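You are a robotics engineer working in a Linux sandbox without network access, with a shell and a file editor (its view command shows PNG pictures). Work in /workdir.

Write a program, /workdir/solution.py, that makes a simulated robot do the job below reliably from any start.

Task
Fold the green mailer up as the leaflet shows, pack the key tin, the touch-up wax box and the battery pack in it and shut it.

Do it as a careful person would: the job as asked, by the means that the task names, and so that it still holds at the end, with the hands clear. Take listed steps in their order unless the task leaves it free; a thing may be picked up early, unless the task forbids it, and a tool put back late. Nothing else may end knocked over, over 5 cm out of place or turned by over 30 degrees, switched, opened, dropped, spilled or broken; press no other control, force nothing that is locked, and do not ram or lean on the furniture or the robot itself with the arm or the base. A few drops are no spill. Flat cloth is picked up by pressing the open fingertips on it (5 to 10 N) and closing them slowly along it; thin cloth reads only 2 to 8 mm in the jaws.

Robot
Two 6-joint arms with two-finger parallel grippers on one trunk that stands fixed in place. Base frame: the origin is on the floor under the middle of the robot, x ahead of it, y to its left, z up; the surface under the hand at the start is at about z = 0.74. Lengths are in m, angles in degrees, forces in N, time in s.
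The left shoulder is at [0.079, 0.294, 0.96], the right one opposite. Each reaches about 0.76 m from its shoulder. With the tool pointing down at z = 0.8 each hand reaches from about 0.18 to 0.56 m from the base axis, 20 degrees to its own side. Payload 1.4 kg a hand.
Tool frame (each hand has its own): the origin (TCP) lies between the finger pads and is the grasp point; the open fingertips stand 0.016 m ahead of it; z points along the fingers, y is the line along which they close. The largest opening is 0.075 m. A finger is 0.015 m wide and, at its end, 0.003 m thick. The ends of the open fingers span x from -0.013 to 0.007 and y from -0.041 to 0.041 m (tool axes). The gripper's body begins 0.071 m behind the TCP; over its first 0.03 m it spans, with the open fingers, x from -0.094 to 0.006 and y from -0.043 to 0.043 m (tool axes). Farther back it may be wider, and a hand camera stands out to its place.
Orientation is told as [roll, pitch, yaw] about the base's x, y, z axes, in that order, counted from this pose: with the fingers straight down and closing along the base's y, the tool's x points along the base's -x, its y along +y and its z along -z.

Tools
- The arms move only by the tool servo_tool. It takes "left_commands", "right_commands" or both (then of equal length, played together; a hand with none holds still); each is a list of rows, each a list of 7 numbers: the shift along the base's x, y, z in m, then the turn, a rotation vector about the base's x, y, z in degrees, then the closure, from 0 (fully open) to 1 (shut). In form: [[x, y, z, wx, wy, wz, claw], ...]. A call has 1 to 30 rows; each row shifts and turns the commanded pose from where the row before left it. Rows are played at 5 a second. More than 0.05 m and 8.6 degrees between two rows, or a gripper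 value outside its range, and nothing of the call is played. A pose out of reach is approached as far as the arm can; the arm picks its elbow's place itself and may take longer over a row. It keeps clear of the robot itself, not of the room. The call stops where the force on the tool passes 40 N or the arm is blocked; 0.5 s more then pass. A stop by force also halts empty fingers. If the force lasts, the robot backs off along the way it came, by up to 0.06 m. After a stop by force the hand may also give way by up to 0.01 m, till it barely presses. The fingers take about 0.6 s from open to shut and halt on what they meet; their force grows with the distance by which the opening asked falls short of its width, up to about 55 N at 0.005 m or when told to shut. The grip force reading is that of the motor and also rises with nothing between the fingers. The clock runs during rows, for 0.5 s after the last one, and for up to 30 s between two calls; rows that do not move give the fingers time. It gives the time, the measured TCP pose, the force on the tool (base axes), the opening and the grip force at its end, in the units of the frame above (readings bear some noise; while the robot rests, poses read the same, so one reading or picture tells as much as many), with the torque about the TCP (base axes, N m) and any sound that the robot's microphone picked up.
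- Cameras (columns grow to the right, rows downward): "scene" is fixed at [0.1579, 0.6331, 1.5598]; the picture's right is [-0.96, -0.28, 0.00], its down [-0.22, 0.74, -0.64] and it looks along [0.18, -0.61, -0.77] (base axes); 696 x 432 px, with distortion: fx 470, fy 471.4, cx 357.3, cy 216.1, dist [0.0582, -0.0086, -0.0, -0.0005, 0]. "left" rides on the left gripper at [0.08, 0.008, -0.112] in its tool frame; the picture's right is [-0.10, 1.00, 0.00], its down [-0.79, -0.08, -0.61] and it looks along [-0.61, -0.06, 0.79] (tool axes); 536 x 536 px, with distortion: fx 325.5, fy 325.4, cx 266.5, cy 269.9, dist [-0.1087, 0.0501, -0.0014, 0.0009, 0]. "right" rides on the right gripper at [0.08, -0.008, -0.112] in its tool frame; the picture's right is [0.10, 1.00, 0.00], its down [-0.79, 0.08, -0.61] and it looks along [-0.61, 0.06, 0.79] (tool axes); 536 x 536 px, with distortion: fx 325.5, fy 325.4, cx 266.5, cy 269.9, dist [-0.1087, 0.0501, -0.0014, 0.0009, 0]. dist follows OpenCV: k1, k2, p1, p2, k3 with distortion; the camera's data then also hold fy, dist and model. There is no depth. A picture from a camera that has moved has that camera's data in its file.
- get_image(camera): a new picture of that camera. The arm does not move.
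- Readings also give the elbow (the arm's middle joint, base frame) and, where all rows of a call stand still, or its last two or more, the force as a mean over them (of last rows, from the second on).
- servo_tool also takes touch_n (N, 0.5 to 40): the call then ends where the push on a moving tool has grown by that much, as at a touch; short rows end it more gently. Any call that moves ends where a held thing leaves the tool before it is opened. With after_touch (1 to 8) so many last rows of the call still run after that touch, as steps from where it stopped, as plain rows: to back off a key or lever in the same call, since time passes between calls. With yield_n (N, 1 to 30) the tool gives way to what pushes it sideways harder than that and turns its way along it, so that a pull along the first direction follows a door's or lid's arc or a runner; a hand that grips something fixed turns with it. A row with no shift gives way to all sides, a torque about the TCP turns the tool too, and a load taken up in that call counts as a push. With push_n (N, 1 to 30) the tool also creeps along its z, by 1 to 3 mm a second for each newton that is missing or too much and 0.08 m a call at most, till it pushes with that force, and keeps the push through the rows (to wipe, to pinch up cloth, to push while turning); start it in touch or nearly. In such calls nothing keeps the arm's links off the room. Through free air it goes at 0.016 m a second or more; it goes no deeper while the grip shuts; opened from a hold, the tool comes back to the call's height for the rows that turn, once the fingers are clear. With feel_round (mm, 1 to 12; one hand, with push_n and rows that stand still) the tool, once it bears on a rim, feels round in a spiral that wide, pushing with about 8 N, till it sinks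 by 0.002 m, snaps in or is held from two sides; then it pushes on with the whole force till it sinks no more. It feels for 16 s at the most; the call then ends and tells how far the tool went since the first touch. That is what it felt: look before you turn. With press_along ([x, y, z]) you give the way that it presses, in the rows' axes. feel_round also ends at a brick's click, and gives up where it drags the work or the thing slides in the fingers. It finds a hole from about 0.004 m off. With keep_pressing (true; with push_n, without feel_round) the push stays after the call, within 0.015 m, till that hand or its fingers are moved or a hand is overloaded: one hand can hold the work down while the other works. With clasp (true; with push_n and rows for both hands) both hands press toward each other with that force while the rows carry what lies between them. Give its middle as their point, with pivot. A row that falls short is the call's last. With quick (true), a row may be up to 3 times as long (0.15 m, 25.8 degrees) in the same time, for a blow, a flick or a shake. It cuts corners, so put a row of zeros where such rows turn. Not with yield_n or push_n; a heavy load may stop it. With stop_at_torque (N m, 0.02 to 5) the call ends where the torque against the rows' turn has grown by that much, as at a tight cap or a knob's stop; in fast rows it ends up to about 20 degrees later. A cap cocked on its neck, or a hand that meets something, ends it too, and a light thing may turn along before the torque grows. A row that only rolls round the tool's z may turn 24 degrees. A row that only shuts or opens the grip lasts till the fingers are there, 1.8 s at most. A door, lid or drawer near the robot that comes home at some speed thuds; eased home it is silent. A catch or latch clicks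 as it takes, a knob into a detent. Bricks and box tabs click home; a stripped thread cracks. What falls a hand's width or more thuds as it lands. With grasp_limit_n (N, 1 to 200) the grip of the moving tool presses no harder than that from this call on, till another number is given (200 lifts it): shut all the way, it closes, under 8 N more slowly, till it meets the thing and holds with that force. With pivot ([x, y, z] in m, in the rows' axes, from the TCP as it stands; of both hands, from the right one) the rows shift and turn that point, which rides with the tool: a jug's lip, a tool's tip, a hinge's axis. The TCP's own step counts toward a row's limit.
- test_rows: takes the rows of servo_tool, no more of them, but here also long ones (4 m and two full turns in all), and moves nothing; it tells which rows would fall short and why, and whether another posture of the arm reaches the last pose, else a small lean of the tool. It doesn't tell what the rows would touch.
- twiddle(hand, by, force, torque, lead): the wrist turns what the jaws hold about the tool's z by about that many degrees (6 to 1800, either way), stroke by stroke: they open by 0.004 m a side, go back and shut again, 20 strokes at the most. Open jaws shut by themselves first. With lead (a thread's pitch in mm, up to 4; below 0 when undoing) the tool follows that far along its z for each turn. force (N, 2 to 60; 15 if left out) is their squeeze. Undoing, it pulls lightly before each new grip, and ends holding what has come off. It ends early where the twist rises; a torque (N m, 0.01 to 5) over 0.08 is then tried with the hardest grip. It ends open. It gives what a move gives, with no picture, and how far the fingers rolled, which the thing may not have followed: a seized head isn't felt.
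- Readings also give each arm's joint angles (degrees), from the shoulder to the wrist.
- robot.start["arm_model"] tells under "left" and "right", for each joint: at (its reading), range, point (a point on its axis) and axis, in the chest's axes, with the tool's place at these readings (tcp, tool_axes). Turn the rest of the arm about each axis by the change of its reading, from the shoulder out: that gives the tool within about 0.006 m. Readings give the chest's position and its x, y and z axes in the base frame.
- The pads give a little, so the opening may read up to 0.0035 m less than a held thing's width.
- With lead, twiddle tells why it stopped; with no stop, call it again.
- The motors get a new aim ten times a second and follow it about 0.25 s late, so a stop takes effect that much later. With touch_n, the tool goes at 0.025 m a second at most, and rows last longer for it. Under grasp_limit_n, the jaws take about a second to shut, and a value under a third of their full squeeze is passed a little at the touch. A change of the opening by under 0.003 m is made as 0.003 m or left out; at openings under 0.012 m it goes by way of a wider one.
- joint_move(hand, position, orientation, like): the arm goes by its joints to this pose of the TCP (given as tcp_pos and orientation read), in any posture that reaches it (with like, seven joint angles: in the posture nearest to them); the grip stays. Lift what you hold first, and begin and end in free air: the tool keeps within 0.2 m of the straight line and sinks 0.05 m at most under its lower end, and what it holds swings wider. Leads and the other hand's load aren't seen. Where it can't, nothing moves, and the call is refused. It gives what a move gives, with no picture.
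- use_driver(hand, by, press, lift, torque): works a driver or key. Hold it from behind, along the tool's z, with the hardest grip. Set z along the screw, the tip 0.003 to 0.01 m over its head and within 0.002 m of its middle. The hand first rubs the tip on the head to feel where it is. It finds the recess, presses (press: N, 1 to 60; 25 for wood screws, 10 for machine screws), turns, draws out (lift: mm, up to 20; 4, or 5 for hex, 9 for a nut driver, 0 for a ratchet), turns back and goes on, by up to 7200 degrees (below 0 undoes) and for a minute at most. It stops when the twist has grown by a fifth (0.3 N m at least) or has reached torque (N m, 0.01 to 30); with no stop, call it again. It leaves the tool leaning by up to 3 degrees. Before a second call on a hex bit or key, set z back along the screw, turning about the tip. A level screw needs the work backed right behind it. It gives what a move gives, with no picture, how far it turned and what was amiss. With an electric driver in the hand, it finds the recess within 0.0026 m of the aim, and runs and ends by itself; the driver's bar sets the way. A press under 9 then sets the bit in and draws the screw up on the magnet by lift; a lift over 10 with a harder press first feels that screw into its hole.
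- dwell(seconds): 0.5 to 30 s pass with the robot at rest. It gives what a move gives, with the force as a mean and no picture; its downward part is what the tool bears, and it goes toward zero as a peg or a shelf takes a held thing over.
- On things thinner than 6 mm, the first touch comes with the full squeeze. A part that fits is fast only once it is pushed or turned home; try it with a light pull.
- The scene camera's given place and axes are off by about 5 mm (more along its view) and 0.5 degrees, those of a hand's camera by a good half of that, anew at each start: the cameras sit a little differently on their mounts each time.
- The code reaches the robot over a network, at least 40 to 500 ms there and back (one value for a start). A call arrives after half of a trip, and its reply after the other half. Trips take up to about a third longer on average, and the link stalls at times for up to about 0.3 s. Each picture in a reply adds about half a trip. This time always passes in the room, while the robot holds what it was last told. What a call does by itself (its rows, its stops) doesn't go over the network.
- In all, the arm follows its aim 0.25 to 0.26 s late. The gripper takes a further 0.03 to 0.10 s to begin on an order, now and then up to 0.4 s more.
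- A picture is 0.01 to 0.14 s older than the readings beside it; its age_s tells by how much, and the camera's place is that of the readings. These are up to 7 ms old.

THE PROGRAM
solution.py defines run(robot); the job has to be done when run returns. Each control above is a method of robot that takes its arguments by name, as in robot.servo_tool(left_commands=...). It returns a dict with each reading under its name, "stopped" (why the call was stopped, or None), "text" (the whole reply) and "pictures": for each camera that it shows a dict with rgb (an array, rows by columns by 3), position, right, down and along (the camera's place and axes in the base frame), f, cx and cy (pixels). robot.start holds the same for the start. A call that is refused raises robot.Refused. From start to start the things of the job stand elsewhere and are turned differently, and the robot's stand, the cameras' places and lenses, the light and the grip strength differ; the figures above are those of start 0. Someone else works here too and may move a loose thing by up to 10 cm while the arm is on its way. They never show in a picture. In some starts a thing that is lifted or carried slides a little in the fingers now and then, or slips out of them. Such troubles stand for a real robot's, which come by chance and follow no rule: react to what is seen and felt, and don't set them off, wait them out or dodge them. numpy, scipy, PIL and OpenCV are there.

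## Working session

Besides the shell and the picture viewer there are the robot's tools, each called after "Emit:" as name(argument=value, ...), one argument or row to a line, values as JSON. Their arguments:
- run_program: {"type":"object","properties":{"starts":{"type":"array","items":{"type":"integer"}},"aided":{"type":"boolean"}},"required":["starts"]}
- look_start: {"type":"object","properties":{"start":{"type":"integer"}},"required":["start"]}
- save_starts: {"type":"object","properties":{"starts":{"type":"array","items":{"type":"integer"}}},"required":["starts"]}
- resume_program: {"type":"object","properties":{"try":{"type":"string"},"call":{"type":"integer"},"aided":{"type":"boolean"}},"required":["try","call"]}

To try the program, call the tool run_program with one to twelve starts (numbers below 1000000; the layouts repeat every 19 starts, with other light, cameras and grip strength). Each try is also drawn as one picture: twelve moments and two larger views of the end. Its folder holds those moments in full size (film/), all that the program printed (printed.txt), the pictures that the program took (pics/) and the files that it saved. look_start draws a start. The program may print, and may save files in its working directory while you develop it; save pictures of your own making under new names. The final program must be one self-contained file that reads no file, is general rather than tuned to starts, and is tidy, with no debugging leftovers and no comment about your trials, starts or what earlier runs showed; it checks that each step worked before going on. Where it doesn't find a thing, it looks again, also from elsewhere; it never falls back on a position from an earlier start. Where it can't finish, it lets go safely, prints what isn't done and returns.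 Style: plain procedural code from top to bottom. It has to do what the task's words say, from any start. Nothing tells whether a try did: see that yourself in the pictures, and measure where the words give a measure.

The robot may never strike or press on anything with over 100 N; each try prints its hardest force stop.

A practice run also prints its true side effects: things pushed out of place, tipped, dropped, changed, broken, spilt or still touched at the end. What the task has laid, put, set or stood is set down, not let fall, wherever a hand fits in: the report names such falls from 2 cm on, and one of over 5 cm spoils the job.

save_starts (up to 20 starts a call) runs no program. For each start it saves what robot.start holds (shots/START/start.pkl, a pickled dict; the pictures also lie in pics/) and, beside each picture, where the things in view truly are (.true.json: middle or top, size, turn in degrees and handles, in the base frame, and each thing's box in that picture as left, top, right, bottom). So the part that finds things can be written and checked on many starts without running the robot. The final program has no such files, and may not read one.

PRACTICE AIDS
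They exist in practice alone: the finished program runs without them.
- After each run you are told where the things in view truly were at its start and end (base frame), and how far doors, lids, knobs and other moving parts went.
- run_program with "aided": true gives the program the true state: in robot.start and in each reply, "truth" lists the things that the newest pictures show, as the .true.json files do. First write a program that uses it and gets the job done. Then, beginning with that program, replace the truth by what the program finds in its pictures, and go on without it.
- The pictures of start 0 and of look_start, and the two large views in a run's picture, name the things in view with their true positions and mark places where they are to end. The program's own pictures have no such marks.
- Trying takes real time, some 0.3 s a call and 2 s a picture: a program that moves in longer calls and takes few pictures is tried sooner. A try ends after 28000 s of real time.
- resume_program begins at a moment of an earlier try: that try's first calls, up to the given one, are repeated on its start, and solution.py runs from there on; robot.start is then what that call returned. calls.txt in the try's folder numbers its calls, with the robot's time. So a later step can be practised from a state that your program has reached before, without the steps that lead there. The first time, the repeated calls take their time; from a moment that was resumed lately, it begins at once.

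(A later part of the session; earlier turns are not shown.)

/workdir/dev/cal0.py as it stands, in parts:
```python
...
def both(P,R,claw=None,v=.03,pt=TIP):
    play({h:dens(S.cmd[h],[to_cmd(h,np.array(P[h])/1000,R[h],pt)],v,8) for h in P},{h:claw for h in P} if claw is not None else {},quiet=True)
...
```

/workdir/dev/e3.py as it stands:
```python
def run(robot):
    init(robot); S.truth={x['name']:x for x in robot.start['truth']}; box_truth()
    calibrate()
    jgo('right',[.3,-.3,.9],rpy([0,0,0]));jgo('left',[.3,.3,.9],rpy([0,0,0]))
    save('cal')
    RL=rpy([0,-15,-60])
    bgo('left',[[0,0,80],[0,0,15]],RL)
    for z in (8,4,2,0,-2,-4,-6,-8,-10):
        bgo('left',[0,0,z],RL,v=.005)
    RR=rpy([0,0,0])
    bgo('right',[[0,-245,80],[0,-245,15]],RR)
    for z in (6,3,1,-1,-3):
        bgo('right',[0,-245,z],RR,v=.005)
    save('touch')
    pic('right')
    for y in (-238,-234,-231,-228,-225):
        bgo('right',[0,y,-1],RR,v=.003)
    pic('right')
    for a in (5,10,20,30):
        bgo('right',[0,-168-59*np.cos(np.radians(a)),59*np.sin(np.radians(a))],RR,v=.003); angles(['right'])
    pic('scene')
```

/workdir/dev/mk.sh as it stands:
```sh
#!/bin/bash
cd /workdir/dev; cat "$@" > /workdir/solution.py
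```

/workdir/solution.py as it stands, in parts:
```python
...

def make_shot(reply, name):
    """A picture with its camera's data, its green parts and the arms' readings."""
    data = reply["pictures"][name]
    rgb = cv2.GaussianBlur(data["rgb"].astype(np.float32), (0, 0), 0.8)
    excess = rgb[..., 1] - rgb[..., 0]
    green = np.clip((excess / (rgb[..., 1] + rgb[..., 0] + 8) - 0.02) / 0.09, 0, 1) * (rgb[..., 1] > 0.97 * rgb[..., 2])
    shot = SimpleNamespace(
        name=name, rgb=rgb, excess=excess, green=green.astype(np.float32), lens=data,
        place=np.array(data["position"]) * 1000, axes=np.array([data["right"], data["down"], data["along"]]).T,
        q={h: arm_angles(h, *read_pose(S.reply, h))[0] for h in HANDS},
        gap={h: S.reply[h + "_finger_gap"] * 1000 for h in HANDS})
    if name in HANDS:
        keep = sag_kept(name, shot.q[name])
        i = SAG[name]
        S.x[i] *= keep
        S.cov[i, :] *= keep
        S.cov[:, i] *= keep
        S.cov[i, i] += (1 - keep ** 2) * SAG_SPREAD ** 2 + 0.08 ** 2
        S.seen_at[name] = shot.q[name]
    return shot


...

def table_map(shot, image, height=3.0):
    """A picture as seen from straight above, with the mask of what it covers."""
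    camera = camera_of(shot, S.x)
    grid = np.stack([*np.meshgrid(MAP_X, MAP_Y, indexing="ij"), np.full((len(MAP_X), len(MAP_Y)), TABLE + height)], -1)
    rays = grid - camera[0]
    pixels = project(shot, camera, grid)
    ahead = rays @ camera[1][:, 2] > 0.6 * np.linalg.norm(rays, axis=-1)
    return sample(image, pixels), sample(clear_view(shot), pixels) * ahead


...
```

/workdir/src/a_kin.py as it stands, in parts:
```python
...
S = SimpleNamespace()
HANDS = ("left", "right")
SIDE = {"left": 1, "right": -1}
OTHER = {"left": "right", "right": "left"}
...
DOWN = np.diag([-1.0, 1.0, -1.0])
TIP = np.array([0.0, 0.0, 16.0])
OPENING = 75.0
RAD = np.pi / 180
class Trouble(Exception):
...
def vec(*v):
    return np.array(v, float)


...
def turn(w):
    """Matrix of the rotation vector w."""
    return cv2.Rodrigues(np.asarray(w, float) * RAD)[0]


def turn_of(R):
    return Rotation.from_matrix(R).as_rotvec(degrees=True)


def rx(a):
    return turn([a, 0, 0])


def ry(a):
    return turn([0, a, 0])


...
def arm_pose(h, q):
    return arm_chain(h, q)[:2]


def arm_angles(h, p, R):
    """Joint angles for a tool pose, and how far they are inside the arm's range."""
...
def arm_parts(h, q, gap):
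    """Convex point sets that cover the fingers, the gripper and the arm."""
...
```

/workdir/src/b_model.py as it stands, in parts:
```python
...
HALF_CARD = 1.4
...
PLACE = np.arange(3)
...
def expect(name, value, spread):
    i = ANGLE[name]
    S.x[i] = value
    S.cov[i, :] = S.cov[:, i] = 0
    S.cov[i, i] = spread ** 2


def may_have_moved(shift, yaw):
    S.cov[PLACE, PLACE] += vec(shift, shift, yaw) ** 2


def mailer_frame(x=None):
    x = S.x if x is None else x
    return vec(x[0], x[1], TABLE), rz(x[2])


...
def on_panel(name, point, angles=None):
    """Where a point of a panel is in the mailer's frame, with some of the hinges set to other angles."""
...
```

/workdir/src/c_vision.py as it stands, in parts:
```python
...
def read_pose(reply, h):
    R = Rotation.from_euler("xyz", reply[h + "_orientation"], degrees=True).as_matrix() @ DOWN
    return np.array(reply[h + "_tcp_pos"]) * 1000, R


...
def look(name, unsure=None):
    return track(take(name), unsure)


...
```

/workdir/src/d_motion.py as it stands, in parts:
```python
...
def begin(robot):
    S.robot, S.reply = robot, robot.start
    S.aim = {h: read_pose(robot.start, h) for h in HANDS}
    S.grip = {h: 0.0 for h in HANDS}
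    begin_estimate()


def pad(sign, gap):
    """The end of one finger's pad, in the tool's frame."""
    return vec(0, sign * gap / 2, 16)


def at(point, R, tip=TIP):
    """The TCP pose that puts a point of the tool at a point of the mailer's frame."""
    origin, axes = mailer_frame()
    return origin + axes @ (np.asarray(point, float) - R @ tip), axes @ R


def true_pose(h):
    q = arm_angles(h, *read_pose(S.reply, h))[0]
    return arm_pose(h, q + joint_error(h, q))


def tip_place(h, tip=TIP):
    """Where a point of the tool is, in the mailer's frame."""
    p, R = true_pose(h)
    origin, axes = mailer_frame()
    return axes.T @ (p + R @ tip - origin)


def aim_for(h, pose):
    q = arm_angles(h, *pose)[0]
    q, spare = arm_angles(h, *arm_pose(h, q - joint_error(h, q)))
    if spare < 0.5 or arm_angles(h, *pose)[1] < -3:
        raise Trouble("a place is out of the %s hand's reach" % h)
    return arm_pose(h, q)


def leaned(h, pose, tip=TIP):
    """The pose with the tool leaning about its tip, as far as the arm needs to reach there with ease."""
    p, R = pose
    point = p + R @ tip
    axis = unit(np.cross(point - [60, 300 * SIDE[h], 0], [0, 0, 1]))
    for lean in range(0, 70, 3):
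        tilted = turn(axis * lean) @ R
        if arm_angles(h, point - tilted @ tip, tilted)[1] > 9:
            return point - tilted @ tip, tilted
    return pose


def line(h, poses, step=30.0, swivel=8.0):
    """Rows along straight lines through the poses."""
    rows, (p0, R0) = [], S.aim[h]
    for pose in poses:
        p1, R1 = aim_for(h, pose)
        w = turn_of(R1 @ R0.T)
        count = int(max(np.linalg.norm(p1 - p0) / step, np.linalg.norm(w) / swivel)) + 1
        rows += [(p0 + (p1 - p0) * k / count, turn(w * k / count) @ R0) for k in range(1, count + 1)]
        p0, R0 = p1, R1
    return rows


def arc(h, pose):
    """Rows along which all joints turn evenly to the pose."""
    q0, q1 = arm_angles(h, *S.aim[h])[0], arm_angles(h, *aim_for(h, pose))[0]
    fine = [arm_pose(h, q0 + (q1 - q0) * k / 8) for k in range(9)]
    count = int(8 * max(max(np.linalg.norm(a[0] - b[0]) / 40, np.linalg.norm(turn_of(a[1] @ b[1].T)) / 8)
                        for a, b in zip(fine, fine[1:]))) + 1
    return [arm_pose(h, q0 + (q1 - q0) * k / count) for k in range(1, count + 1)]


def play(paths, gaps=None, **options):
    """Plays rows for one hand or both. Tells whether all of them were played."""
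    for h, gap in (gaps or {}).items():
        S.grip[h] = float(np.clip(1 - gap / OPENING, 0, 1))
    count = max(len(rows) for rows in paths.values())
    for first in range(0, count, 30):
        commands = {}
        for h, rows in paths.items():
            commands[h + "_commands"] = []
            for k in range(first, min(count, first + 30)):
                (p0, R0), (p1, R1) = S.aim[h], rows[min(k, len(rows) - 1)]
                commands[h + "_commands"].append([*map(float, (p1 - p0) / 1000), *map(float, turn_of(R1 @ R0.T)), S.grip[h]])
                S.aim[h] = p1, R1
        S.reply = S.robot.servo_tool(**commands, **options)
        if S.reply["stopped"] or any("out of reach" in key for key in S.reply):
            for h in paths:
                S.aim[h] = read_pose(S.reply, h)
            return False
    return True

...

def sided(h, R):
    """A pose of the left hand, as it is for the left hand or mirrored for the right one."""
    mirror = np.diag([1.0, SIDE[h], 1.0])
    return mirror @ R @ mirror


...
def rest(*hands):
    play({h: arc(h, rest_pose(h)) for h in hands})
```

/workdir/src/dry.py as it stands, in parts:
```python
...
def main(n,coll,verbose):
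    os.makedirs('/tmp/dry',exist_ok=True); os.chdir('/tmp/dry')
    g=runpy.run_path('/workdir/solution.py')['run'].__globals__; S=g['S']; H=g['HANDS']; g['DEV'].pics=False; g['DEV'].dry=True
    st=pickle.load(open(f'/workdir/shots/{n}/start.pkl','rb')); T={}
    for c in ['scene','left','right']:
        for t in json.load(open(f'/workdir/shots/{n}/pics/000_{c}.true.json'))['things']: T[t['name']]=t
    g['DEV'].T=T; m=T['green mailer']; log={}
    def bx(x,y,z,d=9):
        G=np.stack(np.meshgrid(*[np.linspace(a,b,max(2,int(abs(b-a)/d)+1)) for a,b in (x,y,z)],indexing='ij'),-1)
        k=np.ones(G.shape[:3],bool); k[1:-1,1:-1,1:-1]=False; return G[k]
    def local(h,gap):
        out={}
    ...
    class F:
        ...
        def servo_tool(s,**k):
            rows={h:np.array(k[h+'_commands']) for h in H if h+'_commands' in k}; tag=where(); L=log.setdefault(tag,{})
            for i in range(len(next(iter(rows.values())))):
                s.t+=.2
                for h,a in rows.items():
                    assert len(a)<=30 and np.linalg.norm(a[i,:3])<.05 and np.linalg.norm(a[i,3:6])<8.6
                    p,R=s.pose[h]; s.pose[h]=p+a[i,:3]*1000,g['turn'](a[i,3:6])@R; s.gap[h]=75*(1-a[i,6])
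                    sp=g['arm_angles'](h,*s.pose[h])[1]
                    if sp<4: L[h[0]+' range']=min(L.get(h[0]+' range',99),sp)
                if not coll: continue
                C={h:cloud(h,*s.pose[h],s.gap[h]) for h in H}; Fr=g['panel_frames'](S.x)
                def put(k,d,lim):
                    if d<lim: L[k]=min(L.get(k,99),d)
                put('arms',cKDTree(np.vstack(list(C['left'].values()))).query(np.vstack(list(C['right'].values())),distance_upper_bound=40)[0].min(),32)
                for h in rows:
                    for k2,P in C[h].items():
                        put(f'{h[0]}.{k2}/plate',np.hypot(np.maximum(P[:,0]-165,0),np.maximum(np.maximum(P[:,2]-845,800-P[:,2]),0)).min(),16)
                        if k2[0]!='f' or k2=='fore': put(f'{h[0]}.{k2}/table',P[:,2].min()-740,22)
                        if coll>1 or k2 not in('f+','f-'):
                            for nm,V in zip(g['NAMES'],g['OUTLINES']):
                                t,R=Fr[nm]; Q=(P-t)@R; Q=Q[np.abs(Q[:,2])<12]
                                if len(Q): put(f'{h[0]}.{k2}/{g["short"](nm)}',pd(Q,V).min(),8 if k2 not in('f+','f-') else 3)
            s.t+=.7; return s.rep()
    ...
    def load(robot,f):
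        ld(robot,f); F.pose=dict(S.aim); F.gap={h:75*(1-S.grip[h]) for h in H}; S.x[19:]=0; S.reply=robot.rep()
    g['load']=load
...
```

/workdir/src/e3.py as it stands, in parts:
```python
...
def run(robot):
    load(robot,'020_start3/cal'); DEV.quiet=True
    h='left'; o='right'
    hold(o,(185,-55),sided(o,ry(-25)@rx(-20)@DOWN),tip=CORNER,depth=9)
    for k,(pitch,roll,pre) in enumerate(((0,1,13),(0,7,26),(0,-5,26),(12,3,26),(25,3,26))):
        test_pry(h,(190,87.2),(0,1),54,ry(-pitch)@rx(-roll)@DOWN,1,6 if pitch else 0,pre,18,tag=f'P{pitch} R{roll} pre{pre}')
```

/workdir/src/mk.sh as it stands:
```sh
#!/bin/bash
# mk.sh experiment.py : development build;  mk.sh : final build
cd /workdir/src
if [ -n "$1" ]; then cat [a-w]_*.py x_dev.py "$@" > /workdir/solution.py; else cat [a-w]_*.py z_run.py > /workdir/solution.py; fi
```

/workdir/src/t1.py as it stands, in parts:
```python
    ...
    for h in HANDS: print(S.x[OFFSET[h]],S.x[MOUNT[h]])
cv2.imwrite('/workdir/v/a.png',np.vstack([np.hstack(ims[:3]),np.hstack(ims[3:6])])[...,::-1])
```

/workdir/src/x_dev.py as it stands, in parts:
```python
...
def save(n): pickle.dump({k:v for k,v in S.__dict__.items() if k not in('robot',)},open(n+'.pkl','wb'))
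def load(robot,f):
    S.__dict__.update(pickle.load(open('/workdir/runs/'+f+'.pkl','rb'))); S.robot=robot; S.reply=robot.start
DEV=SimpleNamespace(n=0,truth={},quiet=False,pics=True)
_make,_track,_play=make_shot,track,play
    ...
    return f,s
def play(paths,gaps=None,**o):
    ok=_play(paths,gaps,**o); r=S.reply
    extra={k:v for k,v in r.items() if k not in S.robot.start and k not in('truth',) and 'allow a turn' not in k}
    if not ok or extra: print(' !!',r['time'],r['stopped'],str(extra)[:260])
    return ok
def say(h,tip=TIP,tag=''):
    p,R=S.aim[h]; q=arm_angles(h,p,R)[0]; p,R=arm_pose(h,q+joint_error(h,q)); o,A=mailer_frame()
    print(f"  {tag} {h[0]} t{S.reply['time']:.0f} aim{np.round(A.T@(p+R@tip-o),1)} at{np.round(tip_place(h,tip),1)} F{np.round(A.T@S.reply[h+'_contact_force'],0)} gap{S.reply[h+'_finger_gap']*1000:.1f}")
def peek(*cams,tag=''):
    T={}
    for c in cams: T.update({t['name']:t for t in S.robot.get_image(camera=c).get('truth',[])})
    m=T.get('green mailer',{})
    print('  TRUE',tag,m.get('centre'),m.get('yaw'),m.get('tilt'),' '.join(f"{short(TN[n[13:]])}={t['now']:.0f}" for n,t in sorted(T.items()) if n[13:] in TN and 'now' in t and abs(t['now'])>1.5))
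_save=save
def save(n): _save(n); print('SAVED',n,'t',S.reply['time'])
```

Emit:
resume_program(
  try="020_start3",
  call=31,
  aided=true,
)

```text
start 3: the program crashed; ended at 81 s after 25 calls; force stops 0; side effects: kit box lid is still touched; picture: runs/023_start3/film.png
truly, at the start (base frame, m): green mailer middle [0.325, -0.006, 0.741], turned -79.0 degrees; key tin middle [0.537, 0.262, 0.748], turned -125.0 degrees; green mailer inside top [0.329, -0.005, 0.743], turned -79.0 degrees; touch-up wax box middle [0.478, -0.2, 0.748], turned 99.0 degrees; battery pack middle [0.559, -0.153, 0.749], turned -157.0 degrees; green mailer left back ear middle [0.39, 0.13, 0.741], turned to 0.0 degrees (shut 90.0, open 0.0); green mailer left wall top middle [0.294, 0.156, 0.741], turned to 0.0 degrees (shut 90.0, open 0.0); green mailer left inner wall middle [0.287, 0.19, 0.741], turned to 0.0 degrees (shut 90.0, open 0.0); green mailer left outer wall middle [0.3, 0.122, 0.741], turned to -0.0 degrees (shut 90.0, open 0.0); green mailer left lid wing middle [0.481, 0.136, 0.741], turned to 0.0 degrees (shut 90.0, open 0.0); green mailer left front ear middle [0.215, 0.096, 0.741], turned to -0.0 degrees (shut 90.0, open 0.0); green mailer back wall middle [0.414, 0.011, 0.741], turned to -0.0 degrees (shut 90.0, open 0.0); green mailer lid middle [0.501, 0.028, 0.741], turned to -0.0 degrees (shut 90.0, open 0.0); green mailer front wall middle [0.236, -0.023, 0.741], turned to 0.0 degrees (shut 90.0, open 0.0); green mailer tuck flap middle [0.585, 0.044, 0.741], turned to -0.0 degrees (shut 90.0, open 0.0); green mailer right back ear middle [0.435, -0.108, 0.741], turned to 0.0 degrees (shut 90.0, open 0.0)
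truly, at the end (base frame, m): green mailer middle [0.326, -0.005, 0.742], turned -79.0 degrees; key tin middle [0.537, 0.262, 0.748], turned -125.0 degrees; battery pack middle [0.559, -0.153, 0.749], turned -157.0 degrees; green mailer left lid wing middle [0.482, 0.137, 0.741], turned to 0.0 degrees (shut 90.0, open 0.0); green mailer right lid wing middle [0.523, -0.079, 0.742], turned to 0.1 degrees (shut 90.0, open 0.0); green mailer lid middle [0.502, 0.029, 0.741], turned to 0.0 degrees (shut 90.0, open 0.0); green mailer tuck flap middle [0.586, 0.045, 0.741], turned to 0.1 degrees (shut 90.0, open 0.0); green mailer left back ear middle [0.39, 0.131, 0.742], turned to 0.0 degrees (shut 90.0, open 0.0); green mailer back wall middle [0.415, 0.012, 0.741], turned to -0.0 degrees (shut 90.0, open 0.0); green mailer right back ear middle [0.436, -0.107, 0.742], turned to 0.1 degrees (shut 90.0, open 0.0); green mailer left outer wall middle [0.301, 0.123, 0.742], turned to -0.0 degrees (shut 90.0, open 0.0); green mailer right outer wall middle [0.35, -0.133, 0.742], turned to 0.0 degrees (shut 90.0, open 0.0); green mailer left wall top middle [0.295, 0.157, 0.742], turned to -0.0 degrees (shut 90.0, open 0.0); green mailer left inner wall middle [0.288, 0.19, 0.742], turned to -0.0 degrees (shut 90.0, open 0.0); green mailer right wall top middle [0.357, -0.167, 0.742], turned to -0.0 degrees (shut 90.0, open 0.0); green mailer right inner wall middle [0.363, -0.201, 0.742], turned to -0.0 degrees (shut 90.0, open 0.0)
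truly, parts that move: green mailer left back ear turns from 90 (shut) to 0 (open) degrees: 0 at the start, 0 to 0 on the way, 0 at the end; green mailer left wall top turns from 90 (shut) to 0 (open) degrees: 0 at the start, 0 to 0 on the way, -0 at the end; green mailer left inner wall turns from 90 (shut) to 0 (open) degrees: 0 at the start, 0 to 0 on the way, -0 at the end; green mailer left outer wall turns from 90 (shut) to 0 (open) degrees: -0 at the start, -0 to -0 on the way, -0 at the end; green mailer left lid wing turns from 90 (shut) to 0 (open) degrees: 0 at the start, 0 to 11.8 on the way, 0 at the end; green mailer left front ear turns from 90 (shut) to 0 (open) degrees: -0 at the start, -0 to -0 on the way, -0 at the end; green mailer back wall turns from 90 (shut) to 0 (open) degrees: -0 at the start, -0 to -0 on the way, -0 at the end; green mailer lid turns from 90 (shut) to 0 (open) degrees: -0 at the start, -0 to -0 on the way, 0 at the end
  P0 R1 pre13 level 3.8 l t59 aim[190.  128.2   2.3] at[190.5 133.    4.5] F[-6.  3.  2.] gap40.0
   l t61 aim[190.  125.6  19.5] at[191.8 127.6  16.3] F[ 1.  0. -2.] gap40.0
  TRUE  [0.325, -0.005, 0.742] -79.0 0 
  P0 R7 pre26 level 2.1 l t70 aim[190.  115.2   0.6] at[190.3 135.5   2.6] F[-6. 10.  4.] gap40.3
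   l t71 aim[190.  112.6  17.7] at[190.9 134.2  13.5] F[ 6.  4. -4.] gap40.6
  TRUE  [0.326, -0.005, 0.742] -79.0 0 Lwin=12
  P0 R-5 pre26 level 8.1 l t81 aim[190.  115.2   6.6] at[189.9 119.7   9.1] F[0. 2. 3.] gap40.0
Traceback (most recent call last):
  File "solution.py", line 863, in run
    test_pry(h,(190,87.2),(0,1),54,ry(-pitch)@rx(-roll)@DOWN,1,6 if pitch else 0,pre,18,tag=f'P{pitch} R{roll} pre{pre}')
    ~~~~~~~~^^^^^^^^^^^^^^^^^^^^^^^^^^^^^^^^^^^^^^^^^^^^^^^^^^^^^^^^^^^^^^^^^^^^^^^^^^^^^^^^^^^^^^^^^^^^^^^^^^^^^^^^^^^^^
  File "solution.py", line 854, in test_pry
    slide(h, [hinge + out * (length * np.cos(a * RAD) - pre) + [0, 0, level - 1 + length * np.sin(a * RAD)] for a in np.arange(2,top+1,step)], R, tip, 30)
    ~~~~~^^^^^^^^^^^^^^^^^^^^^^^^^^^^^^^^^^^^^^^^^^^^^^^^^^^^^^^^^^^^^^^^^^^^^^^^^^^^^^^^^^^^^^^^^^^^^^^^^^^^^^^^^^^^^^^^^^^^^^^^^^^^^^^^^^^^^^^^^^^^^^^^^
  File "solution.py", line 720, in slide
    return glide(h, [at(point, R, tip) for point in points], step, gap, **options)
  File "solution.py", line 584, in glide
    return play({h: line(h, poses, step)}, None if gap is None else {h: gap}, **options)
                    ~~~~^^^^^^^^^^^^^^^^
  File "solution.py", line 545, in line
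    p1, R1 = aim_for(h, pose)
             ~~~~~~~^^^^^^^^^
  File "solution.py", line 525, in aim_for
    raise Trouble("a place is out of the %s hand's reach" % h)
<run_path>.Trouble: a place is out of the left hand's reach
```

```bash
cd /workdir/src; python3 - <<'E'
s=open('e3.py').read()
s=s.replace("((0,1,13),(0,7,26),(0,-5,26),(12,3,26),(25,3,26))","((25,7,28),(12,7,28),(0,25,28),(0,7,28))").replace("pre,18,tag","pre,22 if k<3 else 62,gap=60,tag")
open('e3.py','w').write(s)
E
./mk.sh e3.py; python3 dry.py 3 -c
```

```text
3 dry ok 54 29
```

Emit:
resume_program(
  try="020_start3",
  call=31,
  aided=true,
)

```text
start 3: the program ran to its end; ended at 102 s after 36 calls; force stops 0; side effects: kit box lid is still touched; picture: runs/024_start3/film.png
truly, at the start (base frame, m): green mailer middle [0.325, -0.006, 0.741], turned -79.0 degrees; key tin middle [0.537, 0.262, 0.748], turned -125.0 degrees; green mailer inside top [0.329, -0.005, 0.743], turned -79.0 degrees; touch-up wax box middle [0.478, -0.2, 0.748], turned 99.0 degrees; battery pack middle [0.559, -0.153, 0.749], turned -157.0 degrees; green mailer left back ear middle [0.39, 0.13, 0.741], turned to 0.0 degrees (shut 90.0, open 0.0); green mailer left wall top middle [0.294, 0.156, 0.741], turned to 0.0 degrees (shut 90.0, open 0.0); green mailer left inner wall middle [0.287, 0.19, 0.741], turned to 0.0 degrees (shut 90.0, open 0.0); green mailer left outer wall middle [0.3, 0.122, 0.741], turned to -0.0 degrees (shut 90.0, open 0.0); green mailer left lid wing middle [0.481, 0.136, 0.741], turned to 0.0 degrees (shut 90.0, open 0.0); green mailer left front ear middle [0.215, 0.096, 0.741], turned to -0.0 degrees (shut 90.0, open 0.0); green mailer back wall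 middle [0.414, 0.011, 0.741], turned to -0.0 degrees (shut 90.0, open 0.0); green mailer lid middle [0.501, 0.028, 0.741], turned to -0.0 degrees (shut 90.0, open 0.0); green mailer front wall middle [0.236, -0.023, 0.741], turned to 0.0 degrees (shut 90.0, open 0.0); green mailer tuck flap middle [0.585, 0.044, 0.741], turned to -0.0 degrees (shut 90.0, open 0.0); green mailer right back ear middle [0.435, -0.108, 0.741], turned to 0.0 degrees (shut 90.0, open 0.0)
truly, at the end (base frame, m): green mailer middle [0.326, -0.005, 0.742], turned -79.0 degrees; key tin middle [0.537, 0.262, 0.748], turned -125.0 degrees; green mailer inside top [0.33, -0.004, 0.743], turned -79.0 degrees; battery pack middle [0.559, -0.153, 0.749], turned -157.0 degrees; green mailer left lid wing middle [0.482, 0.135, 0.751], turned to 24.5 degrees (shut 90.0, open 0.0); green mailer right lid wing middle [0.523, -0.079, 0.742], turned to 0.1 degrees (shut 90.0, open 0.0); green mailer lid middle [0.502, 0.029, 0.741], turned to 0.0 degrees (shut 90.0, open 0.0); green mailer tuck flap middle [0.586, 0.045, 0.741], turned to 0.1 degrees (shut 90.0, open 0.0); green mailer left back ear middle [0.39, 0.131, 0.742], turned to 0.1 degrees (shut 90.0, open 0.0); green mailer back wall middle [0.415, 0.012, 0.741], turned to -0.0 degrees (shut 90.0, open 0.0); green mailer right back ear middle [0.436, -0.107, 0.742], turned to 0.1 degrees (shut 90.0, open 0.0); green mailer left outer wall middle [0.301, 0.123, 0.742], turned to 0.0 degrees (shut 90.0, open 0.0); green mailer left wall top middle [0.294, 0.157, 0.742], turned to -0.0 degrees (shut 90.0, open 0.0); green mailer left inner wall middle [0.288, 0.191, 0.742], turned to -0.0 degrees (shut 90.0, open 0.0); green mailer right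 inner wall middle [0.363, -0.201, 0.742], turned to -0.0 degrees (shut 90.0, open 0.0); leaflet middle [0.76, 0.067, 0.873], turned -89.0 degrees
truly, parts that move: green mailer left back ear turns from 90 (shut) to 0 (open) degrees: 0 at the start, 0 to 0.1 on the way, 0.1 at the end; green mailer left wall top turns from 90 (shut) to 0 (open) degrees: 0 at the start, 0 to 0 on the way, -0 at the end; green mailer left inner wall turns from 90 (shut) to 0 (open) degrees: 0 at the start, 0 to 0 on the way, -0 at the end; green mailer left outer wall turns from 90 (shut) to 0 (open) degrees: -0 at the start, -0 to -0 on the way, 0 at the end; green mailer left lid wing turns from 90 (shut) to 0 (open) degrees: 0 at the start, 0 to 64.4 on the way, 24.5 at the end; green mailer left front ear turns from 90 (shut) to 0 (open) degrees: -0 at the start, -0 to -0 on the way, -0 at the end; green mailer back wall turns from 90 (shut) to 0 (open) degrees: -0 at the start, -0 to -0 on the way, -0 at the end; green mailer lid turns from 90 (shut) to 0 (open) degrees: -0 at the start, -0 to -0 on the way, 0 at the end
  P25 R7 pre28 level 0.9 l t59 aim[190.  113.2  -0.6] at[189.4 134.5   1.9] F[-5. 10.  9.] gap59.8
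   l t61 aim[190.  109.3  20.1] at[191.  113.2  18.5] F[ 7. -4. -2.] gap60.1
  TRUE  [0.325, -0.005, 0.742] -79.0 0 
  P12 R7 pre28 level 1.7 l t70 aim[190.  113.2   0.1] at[188.2 136.    1.8] F[-5. 10.  4.] gap60.5
   l t72 aim[190.  109.3  20.9] at[190.3 112.9  18.2] F[ 0. -0. -3.] gap60.1
  TRUE  [0.325, -0.005, 0.742] -79.0 0 
  P0 R25 pre28 level 1.9 l t82 aim[190.  113.2   0.4] at[187.5 136.2   1.4] F[-4. 12.  9.] gap60.5
   l t84 aim[190.  109.3  21.1] at[188.1 135.1  11.5] F[ 0.  8. -2.] gap60.8
  TRUE  [0.326, -0.005, 0.742] -79.0 0 Lwin=9
  P0 R7 pre28 level 1.2 l t94 aim[190.  113.2  -0.3] at[189.6 135.    2.1] F[10.  2.  1.] gap60.5
   l t98 aim[190.   84.6  47.8] at[190.3 105.3  50.3] F[-6.  9.  5.] gap60.5
  TRUE  [0.326, -0.005, 0.742] -79.0 0 Lwin=64
```

```bash
cd /workdir/src; python3 - <<'E'
s=open('d_motion.py').read()
a=s.index('def line('); b=s.index('def sided(')
s=s[:a]+'''def line(h, poses, step=30.0, swivel=8.0):
    """Rows along straight lines through the poses. A pose may carry the jaws' gap as a third item."""
    rows, (p0, R0), gap0 = [], S.aim[h], S.gap[h]
    for pose in poses:
        (p1, R1), gap1 = aim_for(h, pose[:2]), pose[2] if len(pose) > 2 else gap0
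        w = turn_of(R1 @ R0.T)
        count = int(max(np.linalg.norm(p1 - p0) / step, np.linalg.norm(w) / swivel)) + 1
        rows += [(p0 + (p1 - p0) * k, turn(w * k) @ R0, gap0 + (gap1 - gap0) * k) for k in np.arange(1, count + 1) / count]
        p0, R0, gap0 = p1, R1, gap1
    return rows


def arc(h, pose, gap=None):
    """Rows along which all joints turn evenly to the pose."""
    q0, q1 = arm_angles(h, *S.aim[h])[0], arm_angles(h, *aim_for(h, pose))[0]
    fine = [arm_pose(h, q0 + (q1 - q0) * k / 8) for k in range(9)]
    count = int(8 * max(max(np.linalg.norm(a[0] - b[0]) / 40, np.linalg.norm(turn_of(a[1] @ b[1].T)) / 8)
                        for a, b in zip(fine, fine[1:]))) + 1
    return [(*arm_pose(h, q0 + (q1 - q0) * k / count), S.gap[h] if gap is None else gap) for k in range(1, count + 1)]


def play(paths, **options):
    """Plays rows for one hand or both. Tells whether all of them were played."""
    count = max(len(rows) for rows in paths.values())
    for first in range(0, count, 30):
        commands = {}
        for h, rows in paths.items():
            commands[h + "_commands"] = []
            for k in range(first, min(count, first + 30)):
                (p0, R0), (p1, R1, gap) = S.aim[h], rows[min(k, len(rows) - 1)]
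                row = [*(p1 - p0) / 1000, *turn_of(R1 @ R0.T), np.clip(1 - gap / OPENING, 0, 1)]
                commands[h + "_commands"].append([float(value) for value in row])
                S.aim[h], S.gap[h] = (p1, R1), gap
        S.reply = S.robot.servo_tool(**commands, **options)
        if S.reply["stopped"] or any("out of reach" in key for key in S.reply):
            for h in paths:
                S.aim[h] = read_pose(S.reply, h)
            return False
    return True


def glide(h, poses, step=30.0, **options):
    return play({h: line(h, poses, step)}, **options)


def swing(h, pose, gap=None):
    return play({h: arc(h, pose, gap)})


def set_gap(h, gap, **options):
    return play({h: [(*S.aim[h], gap)]}, **options)


'''+s[b:]
s=s.replace("S.grip = {h: 0.0 for h in HANDS}","S.gap = {h: OPENING for h in HANDS}")
s=s.replace('''def leaned(''','''def ease(h, pose, gap=OPENING):
    """How far a pose is from the end of the arm's range, and from the plate on the robot's chest."""
    q, spare = arm_angles(h, *pose)
    points = np.vstack(arm_parts(h, q, gap)[:5])
    plate = np.hypot(np.maximum(points[:, 0] - 165, 0), np.maximum(np.abs(points[:, 2] - 822) - 23, 0)).min()
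    return min(spare, plate - 22)


def leaned(''')
open('d_motion.py','w').write(s)
s=open('x_dev.py').read()
s=s.replace("def play(paths,gaps=None,**o):\n    ok=_play(paths,gaps,**o)","def play(paths,**o):\n    ok=_play(paths,**o)")
s=s.replace("S.robot=robot; S.reply=robot.start","S.robot=robot; S.reply=robot.start\n    if 'gap' not in S.__dict__: S.gap={h:75*(1-S.grip[h]) for h in HANDS}")
s=s.replace("def _x","def _x").replace("_save=save\ndef save(n): _save(n); print('SAVED',n,'t',S.reply['time'])","_save=save\ndef save(n): _save(n); print('SAVED',n,'t',S.reply['time'])")
open('x_dev.py','w').write(s)
s=open('dry.py').read()
s=s.replace("F.gap={h:75*(1-S.grip[h]) for h in H}","F.gap=dict(S.gap)")
open('dry.py','w').write(s)
E
cat > f_fold.py <<'E'


# ---------------------------------------------------------------- folding

CARD = 2 * HALF_CARD
UP = vec(0, 0, 1)


def spot(h, x, y, z):
    """A point for the left hand, as it is for the left hand or mirrored for the right one."""
    return vec(x, y * SIDE[h], z)


def slide(h, points, R, tip=TIP, step=30.0, **options):
    return glide(h, [at(point, R, tip) for point in points], step, **options)


def hold(h, point, R, depth=9.0):
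    """Presses the mailer onto the table with the shut fingers."""
    swing(h, at(point + 70 * UP, R), 0)
    slide(h, [point + 14 * UP], R)
    asked = CARD + 1 - depth
    for _ in range(3):
        slide(h, [point + asked * UP], R, step=5)
        missing = depth - (tip_place(h)[2] - asked)
        if missing < 2:
            return
        asked -= missing
    raise Trouble("the %s hand found nothing to press on" % h)


def ease_off(h, *shifts):
    """Takes the push off the tool and moves it on by these shifts in the mailer's frame."""
    p, R = true_pose(h)
    glide(h, [(p, R)] + [(p + mailer_frame()[1] @ shift, R) for shift in shifts], 20)


def pry(h, edge, out, length, R, finger, top, preload=27.0, gap=44.0):
    """Presses one pad against the edge of a flat panel and carries the edge up by friction, which leaves the
    panel standing open a little."""
    tip = pad(finger, gap)
    swing(h, at(edge + 8 * out + 60 * UP, R, tip), gap)
    slide(h, [edge + 8 * out + 14 * UP], R, tip)
    may_have_moved(1.5, 0.5)
    look(h)
    slide(h, [edge + 5 * out + 5 * UP, edge + 5 * out - 4 * UP], R, tip, 5)
    say(h, tip)
    path = [edge + out * (5 - (preload + 5) * k / 6) + UP * (k / 2 - 4) for k in range(1, 7)]
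    path += [edge - out * preload + UP * z for z in np.arange(-0.3, 3.5, 0.7)]
    path += [edge + out * (length * (np.cos(a * RAD) - 1) - preload) + UP * length * np.sin(a * RAD)
             for a in np.linspace(6, top, 13)]
    slide(h, path, R, tip)
    say(h, tip); peek(h)
    ease_off(h, 0.65 * length * out - 0.25 * length * UP)


def side_poses(h):
    """Tool axes for the hand that pries the side wall on its side, and for the other hand, which holds the blank."""
    return sided(h, rx(-8) @ DOWN), sided(h, ry(-12) @ rx(32) @ DOWN)


def raise_handle(h):
    """Bends up the inner wall of one side."""
    R, holding = side_poses(h)
    hold(OTHER[h], spot(h, 0, 125, 0), holding)
    pry(h, spot(h, 0, 229.6, 0), spot(h, 0, 1, 0), 65, R, SIDE[h], 65)
    expect(h + " top", 8, 6)
    look(h, {h + " inner": (-8, 50)})


def take_handle(h):
    """Stands the inner wall upright between the jaws and grips it."""
    R, outer = sided(h, DOWN), pad(SIDE[h], OPENING)
    end = on_panel(h + " inner", spot(h, 0, 229.6, 0))
    start = spot(h, 0, abs(end[1]) + 12, 0)
    swing(h, at(start + 80 * UP, R, outer), OPENING)
    slide(h, [start + 8 * UP], R, outer)
    glide(h, [(*at(spot(h, 0, y, z), R, pad(SIDE[h], gap)), gap) for y, z, gap in ((200, 9, 50), (169, 16, 10))], 8)
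    set_gap(h, 0, grasp_limit_n=25)
    expect(h + " top", 45, 15)
    expect(h + " inner", 45, 15)


def move_by_handle(h, goal):
    """Slides the mailer to the goal by the gripped wall and lets go of it."""
    p, R = true_pose(h)
    origin, axes = mailer_frame()
    start, poses = S.x[PLACE].copy(), []
    for k in np.linspace(0.1, 1, 10):
        S.x[PLACE] = start + (goal - start) * k
        poses.append(at(axes.T @ (p - origin), axes.T @ R, np.zeros(3)))
    glide(h, poses, 12, )
    p, R = poses[-1]
    out = R[:, 1] * SIDE[h]
    glide(h, [(p + out * (gap - 3) / 2, R, gap) for gap in (15, 25, 35, 45, 55, 65, 75)] + [(p + 40 * out + 75 * UP, R)])
    may_have_moved(6, 3)
    expect(h + " top", 15, 8)
    look(h, {h + " inner": (0, 60)})
E
cat > e4.py <<'E'
def run(robot):
    load(robot,'020_start3/cal')
    h='right'
    raise_handle(h)
    take_handle(h); say(h); peek(h)
    ease_off(OTHER[h],80*UP); rest(OTHER[h])
    move_by_handle(h,vec(320,0,0))
    rest(h); look('scene')
    save('a')
E
./mk.sh e4.py; python3 dry.py 3 -c
```

```text
3 dry ok 36 18
   raise_handle>pry:764 arms:2
   pry>ease_off:747 arms:2
   >take_handle:788 arms:29
   >take_handle:789 arms:26
   >take_handle:790 arms:4
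   >take_handle:791 arms:4
   >ease_off:747 arms:2
   >rest:613 arms:24
```

```bash
cd /workdir/src; python3 - <<'E'
s=open('dry.py').read()
s=s.replace("""                put('arms',cKDTree(np.vstack(list(C['left'].values()))).query(np.vstack(list(C['right'].values())),distance_upper_bound=40)[0].min(),32)
""","""                d,j=cKDTree(np.vstack(list(C['left'].values()))).query(np.vstack(list(C['right'].values())),distance_upper_bound=40); i2=d.argmin()
                if d[i2]<32:
                    nm=lambda h,i:np.repeat(list(C[h]),[len(v) for v in C[h].values()])[i]
                    put(f"l.{nm('left',j[i2])}~r.{nm('right',i2)}",d[i2],32)
""")
open('dry.py','w').write(s)
E
sed -i 's/ry(-12) @ rx(32)/ry(-12) @ rx(45)/; s/spot(h, 0, 125, 0), holding/spot(h, 0, 118, 0), holding/' f_fold.py; ./mk.sh e4.py; python3 dry.py 3 -c
```

```text
3 dry ok 36 18
   raise_handle>pry:764 l.body~r.f+:27
   pry>ease_off:747 l.body~r.f+:27
   >take_handle:790 l.f-~r.f+:30 l.body~r.body:31
   >take_handle:791 l.body~r.body:31
   >ease_off:747 l.body~r.body:31 l.f-~r.body:8
   >rest:613 l.f-~r.body:32
```

```bash
cd /workdir/src; python3 - <<'E'
s=open('f_fold.py').read()
s=s.replace('''def pry(''','''def back_out(h, distance=90.0):
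    p, R = true_pose(h)
    glide(h, [(p + 2 * UP, R), (p + 10 * UP - distance * R[:, 2], R)], 25)


def pry(''')
open('f_fold.py','w').write(s)
E
sed -i 's/ease_off(OTHER\[h\],80\*UP)/back_out(OTHER[h])/' e4.py; ./mk.sh e4.py; python3 dry.py 3 -c
```

```text
3 dry ok 35 18
   raise_handle>pry:769 l.body~r.f+:27
   pry>ease_off:747 l.body~r.f+:27
   >take_handle:795 l.f-~r.f+:30 l.body~r.body:31
   >take_handle:796 l.body~r.body:31
   >back_out:752 l.body~r.body:31
```

Emit:
resume_program(
  try="020_start3",
  call=31,
  aided=true,
)

```text
start 3: the program ran to its end; ended at 83 s after 23 calls; force stops 0; side effects: none; picture: runs/025_start3/film.png
truly, at the start (base frame, m): green mailer middle [0.325, -0.006, 0.741], turned -79.0 degrees; key tin middle [0.537, 0.262, 0.748], turned -125.0 degrees; green mailer inside top [0.329, -0.005, 0.743], turned -79.0 degrees; touch-up wax box middle [0.478, -0.2, 0.748], turned 99.0 degrees; battery pack middle [0.559, -0.153, 0.749], turned -157.0 degrees; green mailer left back ear middle [0.39, 0.13, 0.741], turned to 0.0 degrees (shut 90.0, open 0.0); green mailer left wall top middle [0.294, 0.156, 0.741], turned to 0.0 degrees (shut 90.0, open 0.0); green mailer left inner wall middle [0.287, 0.19, 0.741], turned to 0.0 degrees (shut 90.0, open 0.0); green mailer left outer wall middle [0.3, 0.122, 0.741], turned to -0.0 degrees (shut 90.0, open 0.0); green mailer left lid wing middle [0.481, 0.136, 0.741], turned to 0.0 degrees (shut 90.0, open 0.0); green mailer left front ear middle [0.215, 0.096, 0.741], turned to -0.0 degrees (shut 90.0, open 0.0); green mailer back wall middle [0.414, 0.011, 0.741], turned to -0.0 degrees (shut 90.0, open 0.0); green mailer lid middle [0.501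, 0.028, 0.741], turned to -0.0 degrees (shut 90.0, open 0.0); green mailer front wall middle [0.236, -0.023, 0.741], turned to 0.0 degrees (shut 90.0, open 0.0); green mailer tuck flap middle [0.585, 0.044, 0.741], turned to -0.0 degrees (shut 90.0, open 0.0); green mailer right back ear middle [0.435, -0.108, 0.741], turned to 0.0 degrees (shut 90.0, open 0.0)
truly, at the end (base frame, m): green mailer middle [0.317, 0.021, 0.742], turned -87.0 degrees; key tin middle [0.537, 0.262, 0.748], turned -125.0 degrees; green mailer inside top [0.321, 0.021, 0.743], turned -87.0 degrees; touch-up wax box middle [0.478, -0.2, 0.748], turned 99.0 degrees; battery pack middle [0.559, -0.153, 0.749], turned -157.0 degrees; hammer arrester middle [0.32, 0.564, 0.779], turned -90.0 degrees; green mailer left inner wall middle [0.306, 0.22, 0.742], turned to 0.0 degrees (shut 90.0, open 0.0); green mailer right inner wall middle [0.327, -0.173, 0.76], turned to 23.3 degrees (shut 90.0, open 0.0); green mailer left wall top middle [0.308, 0.185, 0.742], turned to 0.0 degrees (shut 90.0, open 0.0); green mailer right wall top middle [0.325, -0.144, 0.742], turned to 9.8 degrees (shut 90.0, open 0.0); green mailer left outer wall middle [0.31, 0.151, 0.742], turned to 0.1 degrees (shut 90.0, open 0.0); green mailer left back ear middle [0.4, 0.146, 0.742], turned to 0.1 degrees (shut 90.0, open 0.0); green mailer right outer wall middle [0.324, -0.109, 0.742], turned to 0.0 degrees (shut 90.0, open 0.0); green mailer left front ear middle [0.221, 0.137, 0.742], turned to 0.1 degrees (shut 90.0, open 0.0); green mailer right front ear middle [0.234, -0.105, 0.742], turned to 0.0 degrees (shut 90.0, open 0.0); green mailer right back ear middle [0.412, -0.096, 0.742], turned to 0.0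 degrees (shut 90.0, open 0.0)
truly, parts that move: green mailer left back ear turns from 90 (shut) to 0 (open) degrees: 0 at the start, 0 to 0.1 on the way, 0.1 at the end; green mailer left wall top turns from 90 (shut) to 0 (open) degrees: 0 at the start, 0 to 0 on the way, 0 at the end; green mailer left inner wall turns from 90 (shut) to 0 (open) degrees: 0 at the start, 0 to 0 on the way, 0 at the end; green mailer left outer wall turns from 90 (shut) to 0 (open) degrees: -0 at the start, -0 to 0.1 on the way, 0.1 at the end; green mailer left lid wing turns from 90 (shut) to 0 (open) degrees: 0 at the start, 0 to 0 on the way, 0 at the end; green mailer left front ear turns from 90 (shut) to 0 (open) degrees: -0 at the start, -0 to 0.1 on the way, 0.1 at the end; green mailer back wall turns from 90 (shut) to 0 (open) degrees: -0 at the start, -0.1 to -0 on the way, -0.1 at the end; green mailer lid turns from 90 (shut) to 0 (open) degrees: -0 at the start, -0 to 0.1 on the way, 0.1 at the end
 #1 r t54 58/95 d[5.1 2.  0.8] box[325. -12.  10.] T[325 -7 11] 
   r t56 aim[  -0.  -234.6   -4. ] at[   0.9 -234.7   -0.3] F[ 3. -1. 10.] gap44.0
   r t61 aim[   0.  -165.1   58.9] at[   0.3 -180.8   60.2] F[ 2. -5.  3.] gap44.3
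  TRUE  [0.323, 0.004, 0.741] -79.0 0 Rinn=15 Rtop=48
 #2 r t63 28/85 d[ 1.1 -0.1  0.1] box[325. -12.  10.] T[323 4 11] Rtop=9/19 Rinn=31/-1
 !! 69.5 None {'left_mean force': [-1.13, 1.23, 5.41], 'right_mean force': [7.35, -8.76, 28.18]}
   r t70 aim[  -0. -164.   16.] at[  -1.4 -185.9   26.9] F[ 6. -9. 28.] gap18.6
  TRUE  [0.321, 0.008, 0.742] -79.0 0 Rinn=44
 #3 r t81 63/108 d[ -5.7 -12.8  -0.3] box[319.  12.   2.] T[317 21 3] Rtop=16/10 Rinn=19/23
 #4 s t83 200/279 d[-1.1  3.   0.6] box[318.  15.   2.] T[317 21 3] Rtop=14/10 Rinn=19/23
SAVED a t 82.8
```

```bash
cd /workdir; cat > dev/ov.py <<'E'
import sys,cv2,numpy as np,glob
run=glob.glob(f'/workdir/runs/{sys.argv[1]}*')[0]; ims=[]
H=int(sys.argv[3]) if len(sys.argv)>3 else 400
for k in sys.argv[2].split(','):
    if k[0]=='p':
        f=sorted(glob.glob(f'{run}/pics/*{int(k[1:]):03d}_*.png'))[0]; im=cv2.imread(f); im=(255*(im/255)**.75).astype(np.uint8)
        if 'scene' not in f: im=im[::-1,::-1][100:].copy()
    elif k[0]=='f': im=cv2.imread(sorted(glob.glob(f'{run}/film/*'))[int(k[1:])])
    else: im=cv2.imread(f'{run}/o{int(k):03d}.jpg')
    im=cv2.resize(im,(int(im.shape[1]*H/im.shape[0]),H),interpolation=cv2.INTER_AREA); cv2.putText(im,k,(4,16),0,.55,(0,255,255),2); ims.append(im)
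C=int(sys.argv[4]) if len(sys.argv)>4 else 3
rows=[np.hstack(ims[i:i+C]) for i in range(0,len(ims),C)]; W=max(r.shape[1] for r in rows)
cv2.imwrite('/workdir/v/a.png',np.vstack([np.pad(r,((0,0),(0,W-r.shape[1]),(0,0))) for r in rows]))
E
ls runs/025_start3 runs/025_start3/pics runs/025_start3/film | head -60 | tr '\n' ' '; python3 dev/ov.py 025 1,2,3,4 400 2
```

```text
runs/025_start3: a.pkl calls.txt film film.png o001.jpg o001.pkl o002.jpg o002.pkl o003.jpg o003.pkl o004.jpg o004.pkl pics printed.txt solution.py  runs/025_start3/film: 00_41s.png 01_48s.png 02_53s.png 03_53s.png 04_61s.png 05_66s.png 06_72s.png 07_78s.png 08_83s.png 09_83s.png 10_83s.png 11_83s.png  runs/025_start3/pics: 048_right.json 048_right.png 052_right.json 052_right.png 054_right.json 054_right.png 060_right.json 060_right.png 067_right.json 067_right.png 070_scene.json 070_scene.png 
```

View /workdir/v/a.png

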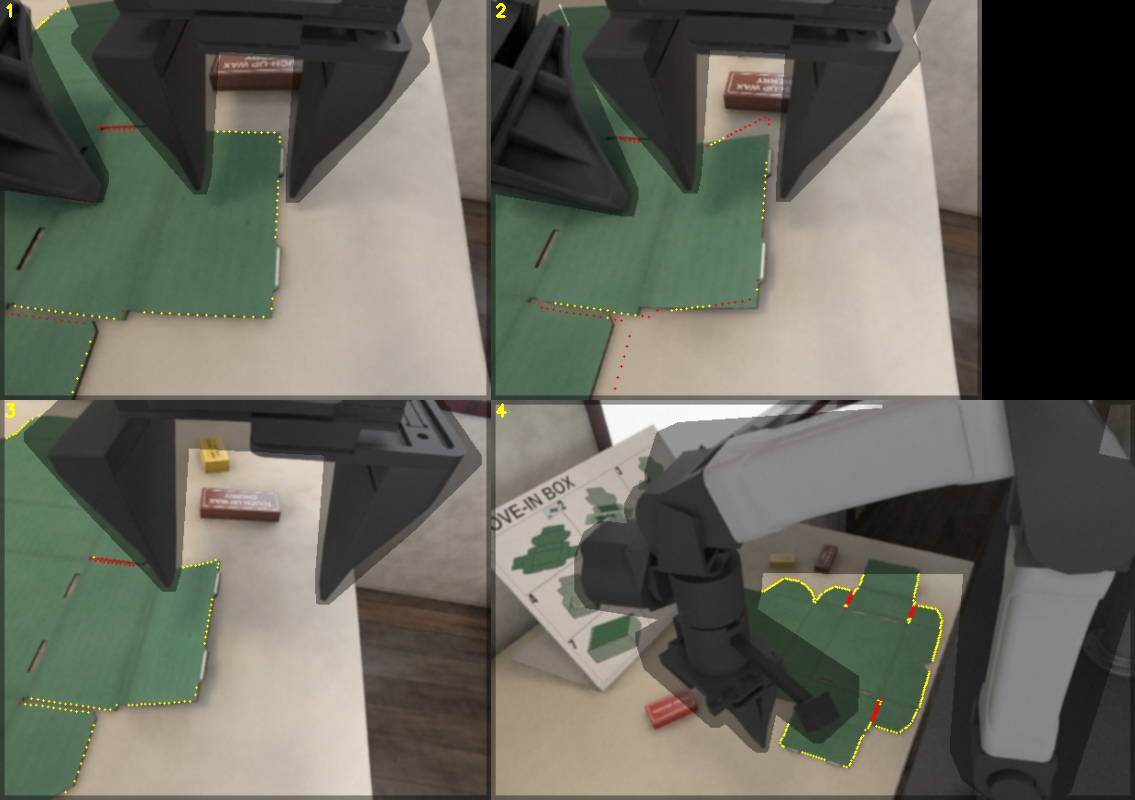

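```bash
cd /workdir; cat > dev/tops.py <<'E'
import runpy,pickle,numpy as np,cv2,sys
g=runpy.run_path('/workdir/solution.py')['run'].__globals__; S=g['S']; ims=[]
for n in map(int,sys.argv[1].split(',')):
    st=pickle.load(open(f'shots/{n}/start.pkl','rb'))
    class R: start=st
    g['begin'](R); acc=0; w=0
    for c in ['scene','left','right']:
        sh=g['make_shot'](st,c); im,seen=g['table_map'](sh,sh.rgb,0); k=1 if c=='scene' else 3
        acc=acc+im*seen[...,None]*k; w=w+seen*k
    im=(255*(acc/np.maximum(w,1e-3)[...,None]/255)**.7).astype(np.uint8)[40:225,45:290][::-1,::-1].copy()
    im=cv2.resize(im,None,fx=1.5,fy=1.5)
    for x in range(100,800,100):
        r=int((224-(x+100)/4)*1.5); cv2.line(im,(0,r),(8,r),(255,255,0),1); cv2.line(im,(178,r),(198,r),(255,255,0),1); cv2.putText(im,str(x),(10,r+3),0,.3,(255,255,0))
    for y in range(-400,500,100):
        c=int((289-(y+650)/4)*1.5); cv2.line(im,(c,0),(c,8),(255,255,0),1)
    cv2.putText(im,str(n),(330,270),0,.6,(255,0,0),2); ims.append(im)
cv2.imwrite('v/a.png',np.vstack([np.hstack(ims[i:i+3]) for i in range(0,len(ims),3)])[...,::-1])
E
python3 dev/tops.py 1,6,12,13,14,15,0,4,9
```

```text
(no output)
```

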